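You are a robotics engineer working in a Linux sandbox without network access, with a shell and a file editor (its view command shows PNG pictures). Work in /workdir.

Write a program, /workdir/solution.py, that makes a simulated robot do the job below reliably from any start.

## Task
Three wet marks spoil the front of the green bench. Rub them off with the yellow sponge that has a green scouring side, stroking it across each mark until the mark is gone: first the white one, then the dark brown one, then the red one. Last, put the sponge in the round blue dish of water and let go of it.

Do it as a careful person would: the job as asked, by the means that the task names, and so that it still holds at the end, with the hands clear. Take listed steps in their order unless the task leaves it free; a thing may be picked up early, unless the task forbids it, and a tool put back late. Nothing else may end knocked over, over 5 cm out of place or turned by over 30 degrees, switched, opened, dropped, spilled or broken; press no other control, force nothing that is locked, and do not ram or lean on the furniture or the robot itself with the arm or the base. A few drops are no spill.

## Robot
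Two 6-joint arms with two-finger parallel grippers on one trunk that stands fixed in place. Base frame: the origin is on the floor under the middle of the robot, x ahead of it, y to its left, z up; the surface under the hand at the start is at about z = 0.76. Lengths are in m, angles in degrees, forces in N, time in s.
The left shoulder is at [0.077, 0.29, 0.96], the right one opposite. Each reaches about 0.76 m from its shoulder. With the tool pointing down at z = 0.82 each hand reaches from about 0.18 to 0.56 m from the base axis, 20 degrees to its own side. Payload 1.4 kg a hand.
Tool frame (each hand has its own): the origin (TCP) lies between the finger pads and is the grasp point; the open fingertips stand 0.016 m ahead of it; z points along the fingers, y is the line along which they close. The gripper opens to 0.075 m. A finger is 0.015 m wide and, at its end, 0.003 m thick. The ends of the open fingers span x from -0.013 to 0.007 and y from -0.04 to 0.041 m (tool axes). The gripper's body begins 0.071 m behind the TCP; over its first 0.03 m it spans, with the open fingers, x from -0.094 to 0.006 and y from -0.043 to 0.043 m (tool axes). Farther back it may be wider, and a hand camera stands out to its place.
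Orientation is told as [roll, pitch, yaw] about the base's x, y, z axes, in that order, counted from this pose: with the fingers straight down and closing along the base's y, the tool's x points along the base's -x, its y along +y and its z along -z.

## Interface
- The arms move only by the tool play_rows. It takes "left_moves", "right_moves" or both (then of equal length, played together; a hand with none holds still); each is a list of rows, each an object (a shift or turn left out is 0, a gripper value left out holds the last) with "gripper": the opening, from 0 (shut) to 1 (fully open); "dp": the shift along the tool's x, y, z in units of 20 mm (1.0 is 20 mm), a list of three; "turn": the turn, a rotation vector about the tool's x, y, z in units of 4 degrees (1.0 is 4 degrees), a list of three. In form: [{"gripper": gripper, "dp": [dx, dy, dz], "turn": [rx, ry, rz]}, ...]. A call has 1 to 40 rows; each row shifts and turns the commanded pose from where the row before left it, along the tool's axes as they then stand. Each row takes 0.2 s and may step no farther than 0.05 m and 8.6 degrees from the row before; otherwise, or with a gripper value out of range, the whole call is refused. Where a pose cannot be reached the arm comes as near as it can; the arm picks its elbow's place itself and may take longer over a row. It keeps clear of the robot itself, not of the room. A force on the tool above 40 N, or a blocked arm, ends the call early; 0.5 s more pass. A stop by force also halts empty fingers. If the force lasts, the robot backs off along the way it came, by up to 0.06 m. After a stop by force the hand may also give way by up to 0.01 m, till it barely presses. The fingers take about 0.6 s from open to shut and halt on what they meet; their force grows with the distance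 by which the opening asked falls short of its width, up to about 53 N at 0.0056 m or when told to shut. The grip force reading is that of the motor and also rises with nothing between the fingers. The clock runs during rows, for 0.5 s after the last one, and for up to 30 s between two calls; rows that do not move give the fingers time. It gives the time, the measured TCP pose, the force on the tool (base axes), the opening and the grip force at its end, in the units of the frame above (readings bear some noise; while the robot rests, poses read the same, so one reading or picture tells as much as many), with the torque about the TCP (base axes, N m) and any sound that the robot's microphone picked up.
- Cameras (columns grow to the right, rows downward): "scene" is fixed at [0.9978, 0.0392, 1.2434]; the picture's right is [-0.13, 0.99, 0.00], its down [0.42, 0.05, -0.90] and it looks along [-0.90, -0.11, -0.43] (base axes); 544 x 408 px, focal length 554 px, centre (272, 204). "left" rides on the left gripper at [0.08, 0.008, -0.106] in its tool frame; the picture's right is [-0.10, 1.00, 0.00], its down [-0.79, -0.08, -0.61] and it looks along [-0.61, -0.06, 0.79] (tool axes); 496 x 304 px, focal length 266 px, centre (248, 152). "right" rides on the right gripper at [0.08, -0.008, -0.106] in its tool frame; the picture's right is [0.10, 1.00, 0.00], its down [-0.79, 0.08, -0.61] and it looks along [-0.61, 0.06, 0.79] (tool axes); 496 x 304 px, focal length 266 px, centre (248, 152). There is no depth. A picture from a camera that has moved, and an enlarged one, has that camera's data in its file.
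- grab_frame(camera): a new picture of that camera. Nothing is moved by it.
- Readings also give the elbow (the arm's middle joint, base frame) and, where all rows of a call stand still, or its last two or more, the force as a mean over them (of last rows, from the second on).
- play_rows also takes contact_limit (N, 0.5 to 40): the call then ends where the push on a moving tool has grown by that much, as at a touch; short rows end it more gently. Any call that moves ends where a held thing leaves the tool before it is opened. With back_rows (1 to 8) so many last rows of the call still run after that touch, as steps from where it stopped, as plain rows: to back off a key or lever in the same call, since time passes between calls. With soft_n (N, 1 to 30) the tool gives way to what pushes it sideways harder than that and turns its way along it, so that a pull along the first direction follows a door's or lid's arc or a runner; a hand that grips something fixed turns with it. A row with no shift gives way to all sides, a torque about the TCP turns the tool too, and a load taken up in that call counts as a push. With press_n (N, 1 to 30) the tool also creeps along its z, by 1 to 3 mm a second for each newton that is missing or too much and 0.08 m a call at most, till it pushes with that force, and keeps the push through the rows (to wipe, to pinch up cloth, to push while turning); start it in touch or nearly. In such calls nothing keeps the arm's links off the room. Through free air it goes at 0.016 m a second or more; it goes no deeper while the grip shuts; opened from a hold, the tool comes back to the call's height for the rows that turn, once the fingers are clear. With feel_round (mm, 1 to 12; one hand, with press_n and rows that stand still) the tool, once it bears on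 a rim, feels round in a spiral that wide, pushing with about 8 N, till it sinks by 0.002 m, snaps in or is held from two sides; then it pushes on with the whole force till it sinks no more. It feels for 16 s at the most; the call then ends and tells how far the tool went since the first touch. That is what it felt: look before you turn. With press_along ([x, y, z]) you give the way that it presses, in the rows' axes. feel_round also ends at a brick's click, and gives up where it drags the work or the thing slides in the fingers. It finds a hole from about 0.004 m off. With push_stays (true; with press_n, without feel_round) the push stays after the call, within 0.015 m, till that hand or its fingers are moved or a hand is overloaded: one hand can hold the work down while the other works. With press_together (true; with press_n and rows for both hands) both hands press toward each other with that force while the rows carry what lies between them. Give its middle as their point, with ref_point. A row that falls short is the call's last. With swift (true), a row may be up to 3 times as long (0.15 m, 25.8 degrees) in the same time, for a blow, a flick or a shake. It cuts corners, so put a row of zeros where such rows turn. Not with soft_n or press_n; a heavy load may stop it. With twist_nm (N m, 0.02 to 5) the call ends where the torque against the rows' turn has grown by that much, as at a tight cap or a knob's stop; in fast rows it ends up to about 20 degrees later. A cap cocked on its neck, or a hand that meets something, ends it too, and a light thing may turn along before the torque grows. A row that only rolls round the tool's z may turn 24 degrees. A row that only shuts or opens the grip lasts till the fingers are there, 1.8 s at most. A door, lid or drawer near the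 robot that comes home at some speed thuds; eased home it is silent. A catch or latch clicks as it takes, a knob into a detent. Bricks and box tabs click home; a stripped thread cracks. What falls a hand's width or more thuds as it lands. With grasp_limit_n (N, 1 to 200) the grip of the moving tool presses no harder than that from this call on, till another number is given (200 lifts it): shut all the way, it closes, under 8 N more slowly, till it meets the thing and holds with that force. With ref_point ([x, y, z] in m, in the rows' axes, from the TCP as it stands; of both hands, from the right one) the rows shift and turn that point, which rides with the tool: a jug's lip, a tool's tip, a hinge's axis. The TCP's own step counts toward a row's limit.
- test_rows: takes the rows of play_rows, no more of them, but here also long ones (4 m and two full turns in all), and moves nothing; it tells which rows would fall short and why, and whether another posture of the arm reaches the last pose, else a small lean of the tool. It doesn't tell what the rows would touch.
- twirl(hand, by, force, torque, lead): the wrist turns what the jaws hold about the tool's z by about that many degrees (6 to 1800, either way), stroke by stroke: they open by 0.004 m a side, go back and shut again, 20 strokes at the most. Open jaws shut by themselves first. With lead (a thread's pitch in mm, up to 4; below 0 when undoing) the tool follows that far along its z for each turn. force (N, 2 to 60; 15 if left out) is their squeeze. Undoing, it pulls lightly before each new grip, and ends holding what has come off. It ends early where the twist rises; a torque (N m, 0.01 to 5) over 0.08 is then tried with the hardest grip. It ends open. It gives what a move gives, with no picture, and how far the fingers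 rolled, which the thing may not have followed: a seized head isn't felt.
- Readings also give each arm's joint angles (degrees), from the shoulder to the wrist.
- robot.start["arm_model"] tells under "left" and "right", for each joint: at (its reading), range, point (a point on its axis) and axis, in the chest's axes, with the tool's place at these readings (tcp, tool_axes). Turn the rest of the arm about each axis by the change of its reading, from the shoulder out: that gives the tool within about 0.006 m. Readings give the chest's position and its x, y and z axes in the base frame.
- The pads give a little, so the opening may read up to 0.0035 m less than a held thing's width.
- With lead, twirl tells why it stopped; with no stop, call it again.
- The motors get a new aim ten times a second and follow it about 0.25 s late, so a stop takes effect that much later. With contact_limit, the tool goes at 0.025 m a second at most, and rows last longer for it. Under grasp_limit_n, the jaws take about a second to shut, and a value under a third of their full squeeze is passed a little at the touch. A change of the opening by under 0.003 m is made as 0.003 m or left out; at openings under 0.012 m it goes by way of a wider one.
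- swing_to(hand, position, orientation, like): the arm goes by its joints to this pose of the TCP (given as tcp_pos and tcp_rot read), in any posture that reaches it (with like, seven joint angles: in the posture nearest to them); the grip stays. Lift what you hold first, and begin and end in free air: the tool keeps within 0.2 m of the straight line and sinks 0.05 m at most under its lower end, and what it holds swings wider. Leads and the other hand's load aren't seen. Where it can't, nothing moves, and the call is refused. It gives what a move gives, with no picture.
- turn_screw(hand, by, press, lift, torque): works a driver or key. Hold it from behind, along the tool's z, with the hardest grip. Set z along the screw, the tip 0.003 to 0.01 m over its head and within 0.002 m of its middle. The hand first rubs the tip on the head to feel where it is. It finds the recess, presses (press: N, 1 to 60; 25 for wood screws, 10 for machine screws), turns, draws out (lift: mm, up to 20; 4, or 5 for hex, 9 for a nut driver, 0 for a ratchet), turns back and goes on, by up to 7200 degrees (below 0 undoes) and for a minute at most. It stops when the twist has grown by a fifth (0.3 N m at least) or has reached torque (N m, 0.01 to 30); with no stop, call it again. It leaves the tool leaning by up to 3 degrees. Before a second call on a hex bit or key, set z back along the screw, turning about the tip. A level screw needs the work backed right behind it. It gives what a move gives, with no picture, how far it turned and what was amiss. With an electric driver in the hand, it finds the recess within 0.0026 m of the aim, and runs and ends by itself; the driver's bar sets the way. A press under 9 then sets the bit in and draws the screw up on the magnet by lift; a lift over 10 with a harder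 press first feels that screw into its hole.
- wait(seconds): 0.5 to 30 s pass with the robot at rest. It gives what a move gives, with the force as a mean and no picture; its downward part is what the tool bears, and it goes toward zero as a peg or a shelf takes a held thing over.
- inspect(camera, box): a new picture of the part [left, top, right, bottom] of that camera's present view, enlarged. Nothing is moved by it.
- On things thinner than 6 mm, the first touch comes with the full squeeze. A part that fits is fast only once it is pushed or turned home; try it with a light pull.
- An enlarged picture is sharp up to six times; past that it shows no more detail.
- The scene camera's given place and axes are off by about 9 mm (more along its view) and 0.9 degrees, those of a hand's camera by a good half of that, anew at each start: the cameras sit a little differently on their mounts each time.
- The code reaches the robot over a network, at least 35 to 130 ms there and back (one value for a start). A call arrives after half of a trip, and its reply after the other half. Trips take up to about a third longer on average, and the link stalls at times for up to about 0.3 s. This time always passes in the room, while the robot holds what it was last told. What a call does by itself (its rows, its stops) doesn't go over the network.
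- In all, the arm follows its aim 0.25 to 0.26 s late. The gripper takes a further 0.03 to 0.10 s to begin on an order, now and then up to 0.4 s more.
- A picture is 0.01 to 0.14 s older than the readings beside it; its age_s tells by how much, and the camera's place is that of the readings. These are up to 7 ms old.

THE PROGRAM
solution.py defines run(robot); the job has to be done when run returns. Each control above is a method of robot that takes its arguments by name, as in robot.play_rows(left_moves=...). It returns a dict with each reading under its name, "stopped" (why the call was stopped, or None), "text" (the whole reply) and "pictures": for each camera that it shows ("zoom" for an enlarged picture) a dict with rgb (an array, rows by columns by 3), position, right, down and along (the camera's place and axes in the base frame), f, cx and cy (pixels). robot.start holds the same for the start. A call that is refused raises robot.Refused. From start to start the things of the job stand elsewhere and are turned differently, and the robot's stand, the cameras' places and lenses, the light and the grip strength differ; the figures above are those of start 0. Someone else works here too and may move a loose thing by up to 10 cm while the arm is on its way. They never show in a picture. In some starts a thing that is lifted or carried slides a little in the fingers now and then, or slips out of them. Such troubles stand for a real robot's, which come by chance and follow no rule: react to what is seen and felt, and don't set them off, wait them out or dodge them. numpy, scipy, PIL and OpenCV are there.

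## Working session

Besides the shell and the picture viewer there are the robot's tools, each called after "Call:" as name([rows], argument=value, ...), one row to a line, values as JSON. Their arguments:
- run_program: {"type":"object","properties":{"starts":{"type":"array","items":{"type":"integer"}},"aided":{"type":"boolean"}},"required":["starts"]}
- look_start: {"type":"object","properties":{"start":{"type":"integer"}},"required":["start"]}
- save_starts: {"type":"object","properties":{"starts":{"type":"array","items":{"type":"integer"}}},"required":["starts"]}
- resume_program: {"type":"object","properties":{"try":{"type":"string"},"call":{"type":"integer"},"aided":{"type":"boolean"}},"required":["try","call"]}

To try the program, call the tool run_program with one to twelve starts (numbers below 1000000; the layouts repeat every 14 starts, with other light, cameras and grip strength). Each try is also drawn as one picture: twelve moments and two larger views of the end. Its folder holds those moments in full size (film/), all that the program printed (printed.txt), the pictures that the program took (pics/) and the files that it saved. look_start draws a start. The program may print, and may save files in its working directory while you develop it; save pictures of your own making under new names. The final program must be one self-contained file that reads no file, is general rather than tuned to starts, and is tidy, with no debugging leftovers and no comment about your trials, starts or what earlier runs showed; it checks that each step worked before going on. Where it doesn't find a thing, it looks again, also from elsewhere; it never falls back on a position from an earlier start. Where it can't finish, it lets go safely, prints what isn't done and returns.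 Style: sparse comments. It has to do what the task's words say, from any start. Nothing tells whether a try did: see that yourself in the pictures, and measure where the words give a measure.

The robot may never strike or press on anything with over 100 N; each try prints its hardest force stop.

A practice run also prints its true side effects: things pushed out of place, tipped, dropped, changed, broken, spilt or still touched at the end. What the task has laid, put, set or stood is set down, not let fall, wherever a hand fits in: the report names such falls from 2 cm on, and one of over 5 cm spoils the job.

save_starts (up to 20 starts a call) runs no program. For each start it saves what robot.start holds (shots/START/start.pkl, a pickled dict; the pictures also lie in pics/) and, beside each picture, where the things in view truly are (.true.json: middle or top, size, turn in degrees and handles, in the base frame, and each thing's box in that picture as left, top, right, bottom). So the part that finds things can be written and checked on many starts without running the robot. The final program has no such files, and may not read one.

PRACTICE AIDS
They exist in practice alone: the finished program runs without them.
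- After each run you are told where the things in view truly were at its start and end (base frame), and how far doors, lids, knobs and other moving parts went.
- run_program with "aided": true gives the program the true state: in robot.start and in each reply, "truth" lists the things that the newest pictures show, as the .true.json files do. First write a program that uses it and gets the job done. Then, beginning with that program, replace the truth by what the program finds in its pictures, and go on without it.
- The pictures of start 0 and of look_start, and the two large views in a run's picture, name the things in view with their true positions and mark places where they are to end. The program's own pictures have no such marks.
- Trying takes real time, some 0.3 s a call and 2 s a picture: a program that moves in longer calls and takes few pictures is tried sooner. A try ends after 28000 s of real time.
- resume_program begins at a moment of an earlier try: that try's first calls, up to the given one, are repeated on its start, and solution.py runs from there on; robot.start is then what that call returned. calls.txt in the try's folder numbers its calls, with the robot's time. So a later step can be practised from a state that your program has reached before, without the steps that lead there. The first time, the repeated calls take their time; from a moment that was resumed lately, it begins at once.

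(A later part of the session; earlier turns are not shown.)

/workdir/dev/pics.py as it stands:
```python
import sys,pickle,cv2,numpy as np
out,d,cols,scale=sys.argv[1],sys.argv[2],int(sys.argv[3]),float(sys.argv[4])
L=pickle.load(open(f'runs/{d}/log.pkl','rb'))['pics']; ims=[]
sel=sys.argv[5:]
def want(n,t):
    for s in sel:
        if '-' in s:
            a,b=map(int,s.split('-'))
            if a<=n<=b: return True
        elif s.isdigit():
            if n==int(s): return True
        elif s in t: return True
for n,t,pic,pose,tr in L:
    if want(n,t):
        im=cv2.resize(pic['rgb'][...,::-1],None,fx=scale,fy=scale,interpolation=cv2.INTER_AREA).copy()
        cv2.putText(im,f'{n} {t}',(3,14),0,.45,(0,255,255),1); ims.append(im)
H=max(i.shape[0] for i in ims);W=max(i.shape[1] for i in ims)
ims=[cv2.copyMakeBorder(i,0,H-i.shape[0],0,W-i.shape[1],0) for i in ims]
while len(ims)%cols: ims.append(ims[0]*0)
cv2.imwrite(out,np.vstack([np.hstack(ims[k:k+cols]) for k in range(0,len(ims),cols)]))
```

```bash
cd /workdir && grep -vE "servo|refit|lowering|stroke|held fit" runs/030_start227/log.txt | head -30 | cut -c1-330; echo ...; grep -E "STOP|INJECT|TROUBLE|MOVED" runs/030_start227/log.txt | cut -c1-330; echo; grep -E "share|pick|INJECT|TROUBLE|MOVED|lay down" runs/030_start201/log.txt | cut -c1-260
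```

```text
[9 10.0] survey {'white': array([0.4995, 0.1514, 0.76  ]), 'brown': array([0.5344, 0.0303, 0.76  ]), 'red': array([0.403 , 0.0966, 0.76  ]), 'sponge': array([0.4471, 0.2535, 0.76  ]), 'dish': array([ 0.3987, -0.209 ,  0.76  ])}
[14 16.0] share [('sponge', 'left', 0.0, 15.6), ('white', 'left', 0.0, 0.88), ('brown', 'left', 0.0, 0.0), ('red', 'left', 0.0, 0.0), ('dish', 'left', 0.18, 0.0)]
[14 16.0] pick left flat [0.4459 0.2532 0.7755] -17.790286494610836 0.05 [  0.4459   0.2532   0.7825   0.     -40.     -17.7903]
[26 28.0] STOP left stopped in row 2 (left hand): the held thing left the tool; the commanded pose is now the measured one [] [  0.4441   0.2564   0.7844  -0.9194 -38.3586 -17.8981] [  0.4468   0.2561   0.7888  -0.8    -39.3    -18.1   ] 0.0296 11.4
[28 29.2] gripped left [  0.4468   0.2561   0.7888  -0.8    -39.3    -18.1   ] err [0. 0. 0.] 0.0296 11.5 sponge [0.447, 0.256, 0.778] zs [0.765 0.766 0.767 0.766] rel [ 0.0002 -0.     -0.0108] dish-sponge [-0.052 -0.46 ]
[30 30.8] share [('white', 'left', 0.0, 0.88), ('brown', 'left', 0.0, 0.0), ('red', 'left', 0.0, 0.0), ('dish', 'left', 0.18, 0.0)]
[31 30.8] overlap 0.75 10.3 0.0294
[36 42.0] TROUBLE the white mark is not to be seen
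[38 45.2] share [('white', 'left', 0.0, 0.88), ('brown', 'left', 0.0, 0.0), ('red', 'left', 0.0, 0.0), ('dish', 'left', 0.18, 0.0)]
[39 45.2] overlap 0.75 10.5 0.0294
[47 57.2] miss [-0.0123  0.0107 -0.0477]
[50 59.1] miss [-0.0016  0.0023 -0.0486]
[57 65.5] touch left [  0.515    0.1582   0.7875  -0.6    -41.8    -18.4   ] err [ 0.0046 -0.0026  0.0134] 0.0296 11.1 sponge [0.516, 0.158, 0.777] zs [0.766 0.766 0.766 0.766] rel [ 0.001   0.0001 -0.0105] dish-sponge [-0.121 -0.362]
[58 65.5] miss [-0.0063  0.0021 -0.0155]
[64 78.6] INJECT slide white
[71 84.6] touch left [  0.5127   0.1613   0.788   -0.7    -40.5    -18.8   ] err [ 0.0044 -0.0018  0.0124] 0.0296 11.3 sponge [0.514, 0.162, 0.778] zs [0.766 0.766 0.766 0.766] rel [ 0.001   0.0011 -0.01  ] dish-sponge [-0.119 -0.366]
[74 90.0] STOP left stopped in row 1 (left hand): the held thing left the tool; the commanded pose is now the measured one [] [  0.4894   0.1695   0.7876  -0.8    -39.3    -18.6659] [  0.497   0.166   0.79   -0.7   -41.    -18.8  ] 0.0292 10.4
[78 94.2] remains [(31, array([-0.0029, -0.0401]))] 1856 False
[82 96.9] miss [-0.0005  0.0055 -0.0497]
[88 102.3] touch left [  0.4915   0.1292   0.7872  -1.1    -40.2    -18.9   ] err [ 0.0034 -0.0029  0.0139] 0.0292 10.7 sponge [0.495, 0.13, 0.777] zs [0.765 0.767 0.767 0.765] rel [ 0.0031  0.0019 -0.0102] dish-sponge [-0.1   -0.334]
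[89 102.3] miss [-0.005   0.0061 -0.0155]
[96 111.5] remains [] 91 False
[99 113.2] miss [ 0.0036 -0.0039 -0.0471]
[105 118.5] touch left [  0.5141   0.1646   0.7886  -1.     -40.3    -18.9   ] err [ 0.0037 -0.002   0.013 ] 0.0292 10.3 sponge [0.517, 0.165, 0.778] zs [0.765 0.767 0.767 0.766] rel [ 0.0026  0.0013 -0.0106] dish-sponge [-0.122 -0.369]
[106 118.5] miss [-0.0058 -0.0038 -0.0155]
[117 136.9] remains [] 0 False
[118 136.9] share [('brown', 'left', 0.0, 0.0), ('red', 'left', 0.0, 0.0), ('dish', 'left', 0.0, 0.0)]
[119 136.9] overlap 0.87 9.7 0.0291
[125 142.7] miss [ 0.0129 -0.0128 -0.0498]
[127 143.8] miss [-0.0016 -0.0008 -0.0468]
...
[26 28.0] STOP left stopped in row 2 (left hand): the held thing left the tool; the commanded pose is now the measured one [] [  0.4441   0.2564   0.7844  -0.9194 -38.3586 -17.8981] [  0.4468   0.2561   0.7888  -0.8    -39.3    -18.1   ] 0.0296 11.4
[36 42.0] TROUBLE the white mark is not to be seen
[64 78.6] INJECT slide white
[74 90.0] STOP left stopped in row 1 (left hand): the held thing left the tool; the commanded pose is now the measured one [] [  0.4894   0.1695   0.7876  -0.8    -39.3    -18.6659] [  0.497   0.166   0.79   -0.7   -41.    -18.8  ] 0.0292 10.4
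[171 195.8] INJECT before red 2
[176 201.8] TROUBLE the sponge is not in the hand
[239 268.4] STOP left stopped in row 11 (left hand): the force on the tool passed its limit at 42 N (the readings are from after the stop); the commanded pose is now the measured one [] [  0.316    0.1473   0.7558  -0.49   -29.07   -31.0214] [  0.3604   0.1143   0.7808  -1.1    -28.4    -31.4   ] 0.0313 12.1
[241 272.8] STOP left stopped in row 9 (left hand): the force on the tool passed its limit at 41 N (the readings are from after the stop); the commanded pose is now the measured one [] [  0.3147   0.1488   0.7588  -0.42   -27.81   -31.0214] [  0.3608   0.1151   0.7804  -1.8    -32.     -31.    ] 0.0313 11.9
[258 290.3] STOP left stopped in row 9 (left hand): the force on the tool passed its limit at 40 N (the readings are from after the stop); the commanded pose is now the measured one [] [  0.3001   0.1532   0.7549  -0.14   -27.7    -31.0214] [  0.3559   0.1199   0.7795  -0.1    -34.2    -31.2   ] 0.0313 12.1
[260 294.6] STOP left stopped in row 8 (left hand): the force on the tool passed its limit at 40 N (the readings are from after the stop); the commanded pose is now the measured one [] [  0.2984   0.1504   0.7579  -0.56   -27.7    -31.0214] [  0.3508   0.1226   0.7793  -0.4    -33.7    -31.1   ] 0.0313 12.5
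[279 314.3] STOP left stopped in row 9 (left hand): the force on the tool passed its limit at 40 N (the readings are from after the stop); the commanded pose is now the measured one [] [  0.3749   0.1589   0.7579   2.23   -32.19   -31.0214] [  0.3981   0.12     0.781   -2.6    -30.7    -30.4   ] 0.0311 11.4
[283 322.6] STOP left stopped in row 9 (left hand): the force on the tool passed its limit at 42 N (the readings are from after the stop); the commanded pose is now the measured one [] [  0.3602   0.1433   0.7609   3.07   -29.88   -31.0214] [  0.3893   0.1105   0.7811  -0.3    -30.2    -31.4   ] 0.0313 11.9
[289 328.7] INJECT outer rim
[295 338.5] TROUBLE the sponge is not in the hand
[300 354.6] STOP right None ['right hand out of reach, approached as far as the arm can: row 13 (row 13: joint 4 at its end (1 is at the shoulder); short by 0.007 m and 6.0 degrees)'] [  0.24  -0.38   1.03   0.   -10.   -15.  ] [  0.3372  -0.4004   1.0271  -1.     -20.7     68.7   ] 0.075 0.1
[324 380.2] STOP left stopped in row 3 (left hand): the held thing left the tool; the commanded pose is now the measured one [] [  0.3217  -0.018    0.7919  -2.057  -38.1882 -51.5631] [  0.3256  -0.0208   0.7919  -1.6    -39.7    -51.7   ] 0.0315 9.5
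[345 401.3] DISH MOVED [0.396, -0.206, 0.787] [0.399, -0.21, 0.787]
[358 413.0] STOP left None ['left hand out of reach, approached as far as the arm can: row 2 (row 2: the arm is stretched; short by 0.004 m and 0.0 degrees)'] [  0.3913  -0.2061   0.8583  -1.4    -32.1    -56.9365] [  0.3906  -0.2059   0.8828  -1.7    -32.2    -56.8   ] 0.075 0.0
[365 431.2] STOP left None ['left hand out of reach, approached as far as the arm can: row 11 (row 11: joint 4 at its end (1 is at the shoulder); short by 0.008 m and 1.0 degrees)'] [  0.24   0.38   1.03   0.   -10.    15.  ] [ 0.3305  0.254   1.0491 -0.4    -4.9    -9.2   ] 0.075 0.0

[14 14.0] INJECT sponge far
[14 14.0] share [('sponge', 'left', 0.0, 15.08), ('white', 'left', 0.0, 0.7), ('brown', 'left', 0.0, 0.0), ('red', 'left', 0.0, 0.0), ('dish', 'right', 0.0, 1.4)]
[14 14.0] pick left flat [0.4514 0.2787 0.7755] 109.90792998500689 0.05 [  0.4514   0.2787   0.7825   0.     -40.     -70.0921]
[16 18.4] TROUBLE the sponge has moved
[21 23.1] share [('sponge', 'left', 0.0, 14.55), ('white', 'left', 0.0, 0.7), ('brown', 'left', 0.0, 0.0), ('red', 'left', 0.0, 0.0), ('dish', 'right', 0.0, 1.4)]
[21 23.1] pick left flat [0.5024 0.1965 0.7755] 109.9208011294498 0.05 [  0.5024   0.1965   0.7825   0.     -40.     -70.0792]
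[39 39.5] share [('white', 'left', 0.0, 0.7), ('brown', 'left', 0.0, 0.0), ('red', 'left', 0.0, 0.0), ('dish', 'right', 0.0, 1.4)]
[40 39.5] INJECT before white 1
[45 46.0] TROUBLE the sponge is not in the hand
[51 51.0] share [('sponge', 'left', 0.0, 14.2), ('white', 'left', 0.0, 0.7), ('brown', 'left', 0.0, 0.0), ('red', 'left', 0.0, 0.0), ('dish', 'right', 0.0, 1.4)]
[51 51.0] pick left flat [0.5    0.1923 0.7755] 108.93507606720696 0.05 [  0.5      0.1923   0.7825   0.     -40.     -71.0649]
[68 66.2] share [('white', 'left', 0.0, 0.7), ('brown', 'left', 0.0, 0.0), ('red', 'left', 0.0, 0.0), ('dish', 'right', 0.0, 1.4)]
[173 189.0] share [('brown', 'right', 0.0, 0.35), ('red', 'right', 0.0, 0.0), ('dish', 'right', 0.0, 11.93)]
[174 192.4] lay down [  0.4856   0.1398   0.7835  -5.7    -36.8     13.1529]
[198 248.2] share [('sponge', 'left', 0.0, 1.4), ('brown', 'right', 0.0, 0.35), ('red', 'right', 0.0, 0.0), ('dish', 'right', 0.0, 11.93)]
[203 261.5] pick left flat [0.4846 0.141  0.7755] 8.549374331338514 0.05 [  0.4846   0.141    0.7825   0.     -20.       8.5494]
[218 273.1] TROUBLE the sponge did not change hands
[220 274.1] share [('brown', 'right', 0.0, 0.35), ('red', 'right', 0.0, 0.0), ('dish', 'right', 0.0, 11.93)]
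[220 274.1] lay down [  0.4856   0.1398   0.7861  -0.5    -16.3     13.1529]
[245 314.5] share [('sponge', 'left', 0.0, 1.23), ('brown', 'right', 0.0, 0.35), ('red', 'right', 0.0, 0.0), ('dish', 'right', 0.0, 11.93)]
[250 327.8] pick left flat [0.4785 0.1444 0.7755] 11.639060345917034 0.05 [  0.4785   0.1444   0.7825   0.     -20.      11.6391]
[266 340.1] TROUBLE the sponge did not change hands
[268 341.0] share [('brown', 'right', 0.0, 0.35), ('red', 'right', 0.0, 0.0), ('dish', 'right', 0.0, 11.93)]
[268 341.0] lay down [  0.4856   0.1398   0.7858  -0.5    -16.      13.1529]
[292 382.1] share [('sponge', 'left', 0.0, 1.23), ('brown', 'right', 0.0, 0.35), ('red', 'right', 0.0, 0.0), ('dish', 'right', 0.0, 11.93)]
[297 395.4] pick left flat [0.4808 0.1457 0.7755] 11.116733219159048 0.05 [  0.4808   0.1457   0.7825   0.     -20.      11.1167]
[312 406.8] TROUBLE the sponge did not change hands
[314 407.7] share [('brown', 'right', 0.0, 0.35), ('red', 'right', 0.0, 0.0), ('dish', 'right', 0.0, 11.93)]
[314 407.7] lay down [  0.4856   0.1398   0.786   -0.5    -16.5     13.1529]
[338 448.7] share [('sponge', 'left', 0.0, 1.23), ('brown', 'right', 0.0, 0.35), ('red', 'right', 0.0, 0.0), ('dish', 'right', 0.0, 11.93)]
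[343 462.1] pick left flat [0.4779 0.1469 0.7755] 11.936520817630278 0.05 [  0.4779   0.1469   0.7825   0.     -20.      11.9365]
[359 473.7] TROUBLE the sponge did not change hands
[361 474.6] share [('brown', 'right', 0.0, 0.35), ('red', 'right', 0.0, 0.0), ('dish', 'right', 0.0, 11.93)]
[361 474.6] lay down [  0.4656   0.1398   0.7858  -0.5    -15.8     13.3783]
[386 516.1] share [('sponge', 'right', 0.88, 0.0), ('brown', 'right', 0.0, 0.35), ('red', 'right', 0.0, 0.0), ('dish', 'right', 0.0, 11.93)]
[386 516.1] pick right flat [0.4669 0.1421 0.7755] 8.65394851008793 0.025 [  0.4669   0.1421   0.7825   0.     -40.       8.6539]
[469 622.5] share [('red', 'right', 0.0, 0.0), ('dish', 'right', 0.0, 11.93)]
[578 748.3] share [('dish', 'right', 0.0, 11.93)]
[579 748.3] INJECT dish
[582 753.1] TROUBLE the dish has moved
[583 753.1] share [('dish', 'right', 0.0, 11.75)]
[601 767.9] DISH MOVED [0.466, -0.211, 0.787] [0.47, -0.21, 0.787]
```

```bash
cd /workdir && awk '/INJECT before red/{f=1} f' runs/030_start227/log.txt | grep -vE "servo|refit|held fit|lowering" | head -48 | cut -c1-300; python dev/pics.py /tmp/p.png 030_start227 4 0.9 32-46 205-262
```

```text
[171 195.8] INJECT before red 2
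[176 201.8] lost left [  0.4083   0.0876   0.8263  -1.2    -38.3    -31.1   ] err [-0.0043 -0.0001  0.0007] 0.0301 0.1 sponge [0.386, 0.181, 0.776] zs [0.763 0.763 0.763 0.777] rel [-0.0673  0.0685 -0.0503] dish-sponge [ 0.009 -0.385]
[176 201.8] TROUBLE the sponge is not in the hand
[183 210.8] share [('sponge', 'left', 0.0, 14.9), ('red', 'left', 0.0, 0.0), ('dish', 'left', 0.0, 0.0)]
[183 210.8] pick left flat [0.3847 0.1777 0.7755] -31.902373251778986 0.05 [  0.3847   0.1777   0.7825   0.     -40.     -31.9024]
[199 223.9] gripped left [  0.3862   0.18     0.783   -0.7    -36.7    -32.    ] err [ 0.0017 -0.0038  0.0046] 0.0313 11.9 sponge [0.388, 0.182, 0.777] zs [0.764 0.765 0.765 0.765] rel [ 0.0005  0.0026 -0.006 ] dish-sponge [ 0.007 -0.386]
[201 225.5] share [('red', 'left', 0.0, 0.0), ('dish', 'left', 0.0, 0.0)]
[202 225.5] overlap 0.73 11.0 0.0309
[208 231.9] miss [ 0.0021  0.0058 -0.0482]
[210 232.8] miss [-0.0041  0.0023 -0.0493]
[216 238.2] touch left [  0.4198   0.0842   0.7813  -0.4    -38.4    -30.9   ] err [ 0.0024 -0.0074  0.0128] 0.0313 12.0 sponge [0.421, 0.086, 0.776] zs [0.764 0.765 0.764 0.764] rel [ 0.0001  0.0022 -0.0053] dish-sponge [-0.026 -0.29 ]
[217 238.2] miss [-0.0076  0.0031 -0.0155]
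[219 242.6] stroke 2 [ 0.0047 -0.0004  0.0189] [ 0.6    -0.7    -0.1786] [-0.0337  0.0047 -0.003   0.84    7.14    0.    ] 11.6 [3.1, -1.1, 3.4] True
[220 245.0] stroke 0 [-0.0398  0.0001  0.0131] [0.     8.5    0.0214] [-0.0035  0.0042  0.005   0.28    0.95    0.    ] 12.7 [-17.6, 10.2, 24.7] True
[221 247.6] stroke 2 [0.0015 0.0009 0.0179] [ 0.3     0.     -0.2786] [-0.037   0.0049 -0.003   0.42    7.63    0.    ] 11.3 [5.0, -5.0, 0.9] True
[222 250.2] stroke 0 [-0.0368 -0.0005  0.0131] [ 0.1    10.1    -0.1786] [0.008  0.0041 0.005  0.28   0.     0.    ] 12.9 [-18.0, 12.1, 28.8] True
[225 253.4] remains [(348, array([-0.0266,  0.0087])), (43, array([0.0223, 0.0123])), (26, array([-0.014 ,  0.0067])), (20, array([ 0.0015, -0.0025]))] 2275 True
[228 255.1] miss [ 0.0037  0.0039 -0.0471]
[235 261.5] touch left [  0.3924   0.0919   0.7772  -0.9    -37.8    -31.1   ] err [ 0.0041 -0.0076  0.0155] 0.0315 12.9 sponge [0.393, 0.095, 0.776] zs [0.777 0.765 0.764 0.763] rel [-0.0011  0.003  -0.0012] dish-sponge [ 0.002 -0.299]
[236 261.5] miss [-0.0059  0.0038 -0.0155]
[238 265.7] stroke 2 [ 0.0082 -0.0009  0.0216] [-0.1    -1.8     0.1214] [-0.0381  0.0043 -0.003   0.21    7.63    0.    ] 11.7 [3.7, -3.1, 3.0] True
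[239 268.4] STOP left stopped in row 11 (left hand): the force on the tool passed its limit at 42 N (the readings are from after the stop); the commanded pose is now the measured one [] [  0.316    0.1473   0.7558  -0.49   -29.07   -31.0214] [  0.3604   0.1143   0.7808  -1.1    -28.4    -31.4   ] 0.
[239 268.4] stroke 0 [-0.041  -0.0011  0.022 ] [-0.4     8.3    -0.3786] [0.008  0.0045 0.005  0.21   0.     0.    ] 12.1 [-0.3, 0.7, 6.5] False
[240 270.4] stroke 2 [0.0099 0.001  0.0171] [-0.4    -2.3    -0.1786] [-0.04    0.0049 -0.003   0.28    8.89    0.    ] 12.3 [3.2, -3.6, 3.0] True
[241 272.8] STOP left stopped in row 9 (left hand): the force on the tool passed its limit at 41 N (the readings are from after the stop); the commanded pose is now the measured one [] [  0.3147   0.1488   0.7588  -0.42   -27.81   -31.0214] [  0.3608   0.1151   0.7804  -1.8    -32.     -31.    ] 0.0
[241 272.8] stroke 0 [-0.0331 -0.0002  0.0186] [-1.1     4.7     0.0214] [0.008  0.0045 0.005  0.21   0.     0.    ] 11.9 [-1.2, -0.3, 6.1] False
[244 275.6] remains [(133, array([-0.013 ,  0.0044])), (62, array([-0.0003,  0.0071])), (14, array([ 0.0149, -0.0015])), (14, array([0.0501, 0.0028]))] 793 True
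[247 277.2] miss [ 0.0006  0.0024 -0.0426]
[254 283.4] touch left [  0.3854   0.0988   0.7762  -0.5    -39.7    -31.2   ] err [ 0.0091 -0.0039  0.0141] 0.0315 13.1 sponge [0.386, 0.102, 0.776] zs [0.777 0.765 0.764 0.769] rel [-0.0011  0.003  -0.0002] dish-sponge [ 0.009 -0.306]
[255 283.4] miss [-0.0111 -0.0016 -0.0155]
[257 288.0] stroke 2 [0.0157 0.0046 0.0211] [ 0.6    -3.8     0.3214] [-0.04    0.0042 -0.003   0.56    9.      0.    ] 12.0 [3.8, -1.5, 3.5] True
[258 290.3] STOP left stopped in row 9 (left hand): the force on the tool passed its limit at 40 N (the readings are from after the stop); the commanded pose is now the measured one [] [  0.3001   0.1532   0.7549  -0.14   -27.7    -31.0214] [  0.3559   0.1199   0.7795  -0.1    -34.2    -31.2   ] 0.0
[258 290.3] stroke 0 [-0.0331  0.0045  0.0216] [ 0.6     2.5    -0.1786] [0.008  0.0045 0.005  0.21   0.     0.    ] 12.1 [-0.5, 1.0, 6.9] False
[259 292.3] stroke 2 [0.0112 0.0021 0.0184] [ 0.3    -2.1     0.0214] [-0.04   0.001 -0.003  0.14   9.     0.   ] 11.9 [5.4, -1.8, 4.4] True
[260 294.6] STOP left stopped in row 8 (left hand): the force on the tool passed its limit at 40 N (the readings are from after the stop); the commanded pose is now the measured one [] [  0.2984   0.1504   0.7579  -0.56   -27.7    -31.0214] [  0.3508   0.1226   0.7793  -0.4    -33.7    -31.1   ] 0.0
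[260 294.6] stroke 0 [-0.0308  0.0042  0.0184] [ 0.3     3.     -0.0786] [0.008  0.0045 0.005  0.21   0.     0.    ] 12.5 [-3.0, 2.4, 8.6] False
[263 297.4] remains [] 358 False
[267 300.0] miss [ 0.      0.0041 -0.0439]
[274 306.2] touch left [  0.4213   0.0856   0.7762  -0.5    -38.7    -31.3   ] err [ 0.0067 -0.0044  0.0164] 0.0315 13.3 sponge [0.422, 0.089, 0.776] zs [0.776 0.765 0.764 0.763] rel [-0.0012  0.0033 -0.0002] dish-sponge [-0.027 -0.293]
[275 306.2] miss [-0.0081 -0.0001 -0.0155]
[277 310.4] stroke 2 [0.0113 0.0007 0.021 ] [ 0.1    -2.5    -0.0786] [-0.04   -0.0005 -0.003  -0.07    9.      0.    ] 11.9 [2.0, -2.2, 3.5] True
[278 312.0] stroke 1 [0.0118 0.0013 0.0202] [-1.2    -3.3     0.2214] [-0.0214  0.019   0.      2.93    4.51    0.    ] 12.2 [-3.1, -3.7, 8.8] True
[279 314.3] STOP left stopped in row 9 (left hand): the force on the tool passed its limit at 40 N (the readings are from after the stop); the commanded pose is now the measured one [] [  0.3749   0.1589   0.7579   2.23   -32.19   -31.0214] [  0.3981   0.12     0.781   -2.6    -30.7    -30.4   ] 0.0
[279 314.3] stroke 0 [-0.0375 -0.0024  0.0231] [-1.9     6.      0.6214] [0.008  0.0045 0.005  0.21   0.     0.    ] 11.4 [-1.0, 0.0, 5.6] False
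[280 316.2] stroke 3 [-0.0293  0.0252  0.0162] [ 6.8     5.9    -1.6786] [-0.0168 -0.0142  0.     -2.79    4.02    0.    ] 8.4 [-13.4, 17.2, 26.5] True
[281 318.6] stroke 2 [0.009  0.0156 0.0174] [ 4.5    -2.2    -0.3786] [-0.04   -0.0011 -0.003  -0.14    9.      0.    ] 11.8 [4.8, 0.1, 4.2] True
[282 320.2] stroke 1 [0.0101 0.0078 0.0175] [ 2.3    -2.     -0.0786] [-0.026   0.0181  0.      3.77    6.82    0.    ] 12.5 [-3.8, -1.8, 6.7] True
[283 322.6] STOP left stopped in row 9 (left hand): the force on the tool passed its limit at 42 N (the readings are from after the stop); the commanded pose is now the measured one [] [  0.3602   0.1433   0.7609   3.07   -29.88   -31.0214] [  0.3893   0.1105   0.7811  -0.3    -30.2    -31.4   ] 0.0
```

View /tmp/p.png

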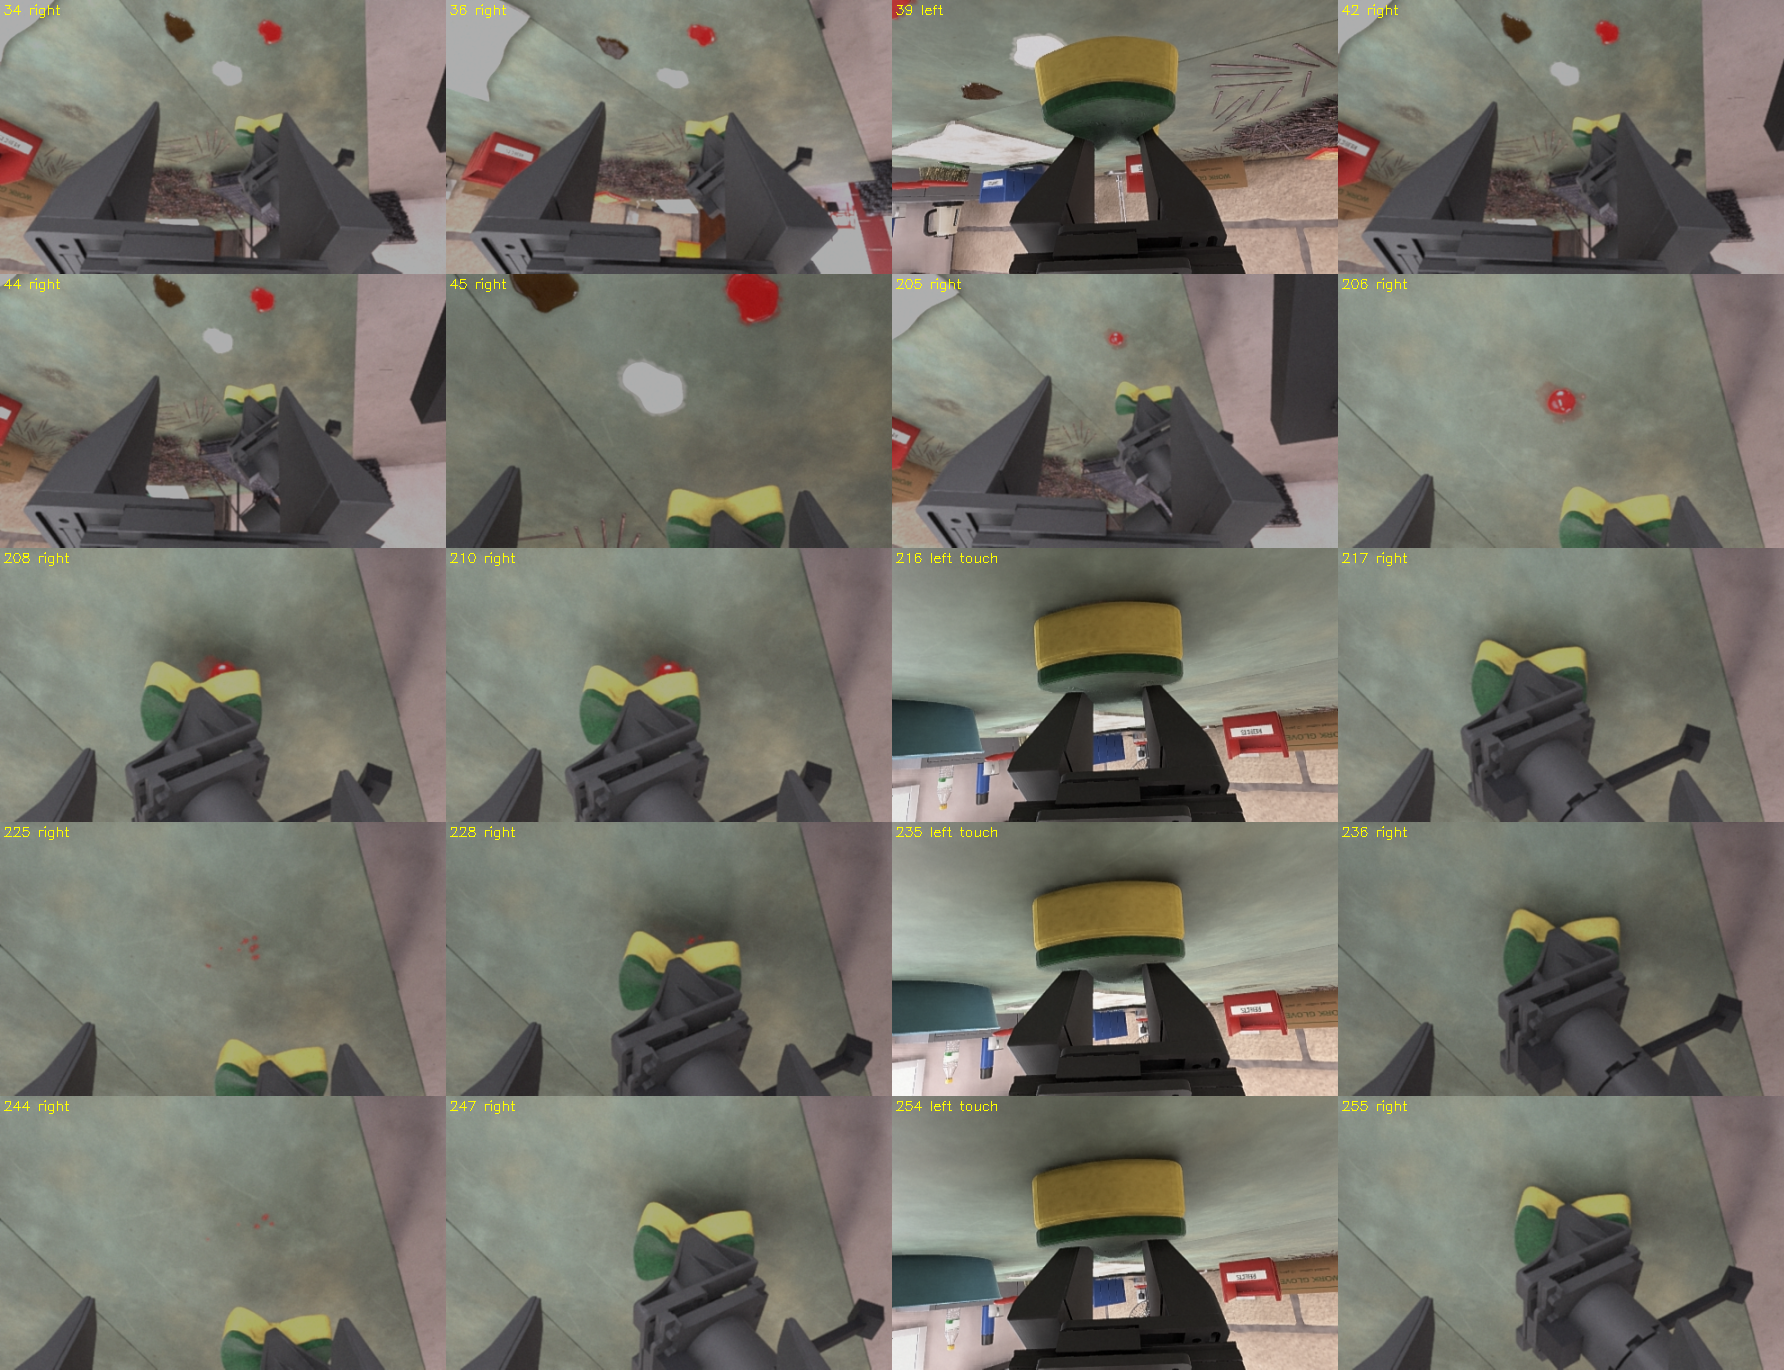

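```bash
cd /workdir && cat > dev/strokes.py <<'E'
import sys,re,numpy as np
def arr(s): return np.array(s.replace(',',' ').split(),float)
for d in sys.argv[1:]:
    hold=None; H=[]
    for l in open(d+'/log.txt'):
        m=re.search(r'(gripped|touch) (\w+) \[(.*?)\].*rel \[(.*?)\]',l)
        if m:
            if m.group(1)=='gripped': hold={'side':m.group(2),'tilt':arr(m.group(3))[4],'rel':[],'f':[],'lag':[],'fb':[]}; H.append(hold)
            hold['rel'].append(arr(m.group(4)))
        m=re.search(r'stroke (\d) \[(.*?)\] \[(.*?)\] \[(.*?)\] (\S+) \[(.*?)\]',l)
        if m:
            f=np.linalg.norm(arr(m.group(6)))
            if m.group(1)=='0': hold['f'].append(f); hold['lag'].append(-arr(m.group(2))[0])
            else: hold['fb'].append(f)
    for h in H:
        r=np.array(h['rel'])*1000
        print(d[5:].ljust(14),h['side'].ljust(5),f"tilt {h['tilt']:5.1f} relz first {r[0,2]:5.1f} last {r[-1,2]:5.1f} relx {r[0,0]:5.1f} {r[-1,0]:5.1f} jump {np.abs(np.diff(r,axis=0)).max() if len(r)>1 else 0:4.1f}",
              f"fwd F med {np.median(h['f']):4.1f} max {max(h['f']):4.1f} lag med {1000*np.median(h['lag']):4.1f} max {1000*max(h['lag']):4.1f} other F max {max(h['fb']):4.1f}" if h['f'] else '')
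E
python dev/strokes.py runs/024* runs/028* runs/029* runs/030*
```

```text
024_start26    left  tilt -36.4 relz first  -1.2 last  -1.6 relx  -5.7  -3.9 jump  4.1 fwd F med 10.1 max 15.0 lag med  0.4 max  3.9 other F max 12.9
024_start26    right tilt -16.9 relz first  -8.2 last  -4.4 relx   0.2   0.8 jump  3.8 
024_start31    left  tilt -40.0 relz first -10.6 last -12.4 relx   0.5   1.8 jump  9.8 fwd F med 12.2 max 22.6 lag med  0.0 max  6.1 other F max 11.2
024_start36    left  tilt -43.2 relz first -16.4 last -17.9 relx   2.5   3.4 jump  4.9 fwd F med 12.1 max 14.8 lag med -0.5 max  2.3 other F max  9.2
024_start36    right tilt -36.4 relz first -13.0 last  -8.4 relx   0.3  -1.3 jump  5.3 fwd F med 13.7 max 17.4 lag med  0.5 max  6.5 other F max 14.2
024_start38    left  tilt -38.9 relz first  -2.4 last  -4.9 relx  -1.7  -2.6 jump  2.7 fwd F med 13.0 max 16.0 lag med -0.5 max  2.5 other F max  9.5
024_start38    right tilt -47.0 relz first -19.3 last -17.6 relx   3.0   1.9 jump 10.0 fwd F med 11.1 max 15.5 lag med -0.1 max  1.1 other F max 13.6
024_start41    left  tilt -26.5 relz first  -3.6 last  -6.8 relx  -2.6   4.9 jump  7.1 fwd F med 12.3 max 15.8 lag med  1.0 max 11.0 other F max  9.8
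028_start105   left  tilt -38.8 relz first  -7.3 last -17.4 relx   7.3  -5.0 jump  8.7 fwd F med 11.3 max 16.2 lag med -0.2 max  5.7 other F max 11.4
028_start119   left  tilt -41.9 relz first -16.5 last -18.3 relx   6.3  -2.5 jump  8.8 
028_start119   left  tilt -41.8 relz first -17.6 last -21.3 relx   5.8  -0.3 jump  5.2 fwd F med 12.2 max 16.2 lag med -0.2 max  5.3 other F max 11.2
028_start153   left  tilt -28.3 relz first  -1.0 last  -4.3 relx   0.5   8.5 jump  5.4 fwd F med 12.6 max 15.1 lag med  0.9 max 14.7 other F max 14.4
028_start31    left  tilt -40.3 relz first -11.0 last -15.2 relx  -3.6  -2.1 jump  9.5 fwd F med 12.2 max 18.3 lag med  0.3 max  5.5 other F max  8.9
028_start32    left  tilt -38.8 relz first -11.5 last -13.1 relx   2.4   4.5 jump  1.4 fwd F med 12.4 max 16.9 lag med  0.3 max  1.4 other F max 14.0
028_start32    right tilt -40.8 relz first  -9.2 last  -5.3 relx   1.4   3.4 jump  4.3 fwd F med 11.3 max 18.0 lag med  0.0 max  1.0 other F max 11.1
028_start41    left  tilt -27.5 relz first  -4.5 last  -9.0 relx  -3.6   4.4 jump  4.7 fwd F med 11.0 max 15.2 lag med  0.9 max 12.8 other F max 13.8
029_start196   left  tilt -38.6 relz first -20.5 last -26.5 relx  15.8  15.0 jump  5.9 fwd F med 10.7 max 15.2 lag med  0.3 max  3.8 other F max  8.9
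029_start197   left  tilt -42.0 relz first -27.0 last -32.9 relx   6.2  -6.5 jump 10.1 fwd F med 11.9 max 35.1 lag med -0.5 max 30.8 other F max 10.5
029_start198   left  tilt -26.8 relz first -10.6 last  -8.7 relx  -0.3   4.0 jump  3.5 fwd F med 14.1 max 17.5 lag med  4.9 max 16.1 other F max 11.5
029_start198   right tilt -17.6 relz first  -8.1 last  -8.2 relx   2.6   2.9 jump  0.8 
029_start201   left  tilt -37.5 relz first  -7.9 last  -1.3 relx   5.2   1.8 jump  6.6 
029_start202   left  tilt -37.2 relz first  -6.0 last  -9.4 relx  -0.8   2.1 jump  5.4 fwd F med 10.8 max 17.7 lag med  0.2 max  3.7 other F max 10.0
029_start202   right tilt -18.0 relz first  -8.5 last  -5.4 relx   0.3   1.8 jump  3.1 
029_start204   left  tilt -41.9 relz first -18.7 last -22.4 relx   2.7   4.0 jump  5.8 fwd F med 12.4 max 16.1 lag med -0.1 max  0.9 other F max 10.5
029_start204   right tilt -41.7 relz first -13.7 last -10.0 relx   2.9   1.3 jump  4.5 fwd F med  9.7 max 18.5 lag med  0.4 max  1.8 other F max  9.3
029_start205   left  tilt -43.7 relz first -16.0 last -20.4 relx   1.3  -2.3 jump  7.8 fwd F med 10.5 max 14.2 lag med  0.1 max  3.5 other F max 10.4
029_start206   left  tilt -38.0 relz first  -1.1 last  -3.3 relx   1.8  -0.1 jump  4.5 fwd F med 11.7 max 16.7 lag med -0.9 max  2.0 other F max 11.4
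029_start206   right tilt -43.6 relz first -17.5 last -12.2 relx   5.5   3.7 jump 10.5 fwd F med 11.5 max 13.7 lag med  0.1 max  2.5 other F max 15.9
029_start207   left  tilt -29.1 relz first -11.3 last -11.0 relx   2.4   5.9 jump  3.6 fwd F med 13.4 max 17.1 lag med  0.2 max  9.4 other F max 13.2
029_start207   right tilt -18.9 relz first  -9.2 last  -4.1 relx   0.1   4.3 jump  5.1 
029_start208   left  tilt -37.3 relz first  -0.7 last  -1.2 relx  -5.1  -4.5 jump  3.6 fwd F med 10.9 max 15.8 lag med -0.5 max  4.5 other F max 13.2
029_start208   right tilt -19.4 relz first  -9.3 last  -6.2 relx   2.0   3.6 jump  3.1 
029_start213   left  tilt -40.2 relz first  -9.9 last -13.3 relx  -1.8   0.3 jump  8.9 fwd F med 11.4 max 16.9 lag med  0.3 max  6.6 other F max 10.1
029_start214   left  tilt -40.0 relz first  -8.6 last -10.6 relx   0.7   1.8 jump  2.2 fwd F med 12.5 max 17.7 lag med  0.2 max  1.2 other F max 11.0
029_start214   right tilt -36.8 relz first  -6.0 last  -1.2 relx   3.7   6.2 jump  5.3 fwd F med  8.2 max 15.5 lag med  0.5 max  3.3 other F max 11.0
030_start201   left  tilt -37.0 relz first  -5.9 last  -5.9 relx   4.0   4.0 jump  0.0 
030_start201   left  tilt -36.8 relz first  -6.4 last  -2.8 relx   6.1   1.9 jump  2.7 fwd F med 10.9 max 13.9 lag med -0.3 max  1.7 other F max  9.1
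030_start201   left  tilt -16.3 relz first  -9.1 last  -8.0 relx  -0.2   1.0 jump  1.4 
030_start201   left  tilt -16.0 relz first  -8.8 last  -8.7 relx   0.9   1.7 jump  1.9 
030_start201   left  tilt -16.5 relz first  -9.0 last  -9.2 relx   1.6   2.3 jump  1.6 
030_start201   left  tilt -15.8 relz first  -8.8 last  -8.2 relx   0.8   1.8 jump  2.3 
030_start201   right tilt -36.7 relz first -15.1 last  -8.0 relx   0.4   2.4 jump  5.1 fwd F med 10.3 max 16.9 lag med  0.7 max  3.7 other F max 12.0
030_start204   left  tilt -41.5 relz first -16.9 last -19.5 relx   5.3   5.7 jump  5.4 fwd F med 12.8 max 16.9 lag med -0.1 max  0.9 other F max 10.6
030_start204   right tilt -39.4 relz first -13.5 last -13.5 relx   3.1   3.1 jump  0.0 
030_start204   right tilt -29.4 relz first -12.5 last  -9.4 relx  -2.6  -1.9 jump  3.1 
030_start204   right tilt -39.2 relz first -12.5 last  -9.6 relx  -0.6   3.1 jump  3.9 fwd F med 11.8 max 13.7 lag med  0.1 max  2.7 other F max 11.0
030_start224   left  tilt -37.9 relz first  -7.9 last -11.4 relx   0.0   1.2 jump  6.0 fwd F med  9.1 max 11.7 lag med  1.9 max  2.0 other F max  7.2
030_start224   left  tilt -38.6 relz first -10.9 last  -9.8 relx   2.1   1.1 jump  4.8 fwd F med 12.5 max 16.0 lag med  0.2 max  3.8 other F max 10.3
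030_start224   left  tilt -26.3 relz first -18.4 last -18.4 relx  -6.1  -6.1 jump  0.0 
030_start225   left  tilt -42.4 relz first -27.0 last -27.8 relx   6.2   1.2 jump  6.2 fwd F med  9.4 max  9.5 lag med  2.8 max  4.1 other F max  5.8
030_start225   left  tilt -39.6 relz first -16.2 last -22.4 relx  -1.0 -10.1 jump  9.4 fwd F med 24.2 max 34.0 lag med 30.3 max 48.1 other F max 23.6
030_start227   left  tilt -39.3 relz first -10.8 last -12.6 relx   0.2   3.2 jump  2.2 fwd F med 10.9 max 13.9 lag med  0.2 max  3.4 other F max  9.1
030_start227   left  tilt -36.7 relz first  -6.0 last  -0.2 relx   0.5  -1.2 jump  4.1 fwd F med  6.8 max 36.1 lag med 34.9 max 41.0 other F max 34.3
030_start227   left  tilt -39.7 relz first -14.9 last -16.9 relx   0.5   1.2 jump  2.0 
030_start237   left  tilt -25.9 relz first  -2.6 last  -4.4 relx   1.5   4.9 jump  4.2 fwd F med 12.1 max 16.5 lag med  0.1 max  9.4 other F max  9.2
030_start237   left  tilt -25.0 relz first  -4.3 last  -1.1 relx   6.1   5.8 jump  3.6 fwd F med 13.1 max 25.2 lag med  4.8 max 20.4 other F max 12.6
030_start237   left  tilt -23.9 relz first  -1.4 last  -5.9 relx   3.9   6.9 jump  4.5 
```

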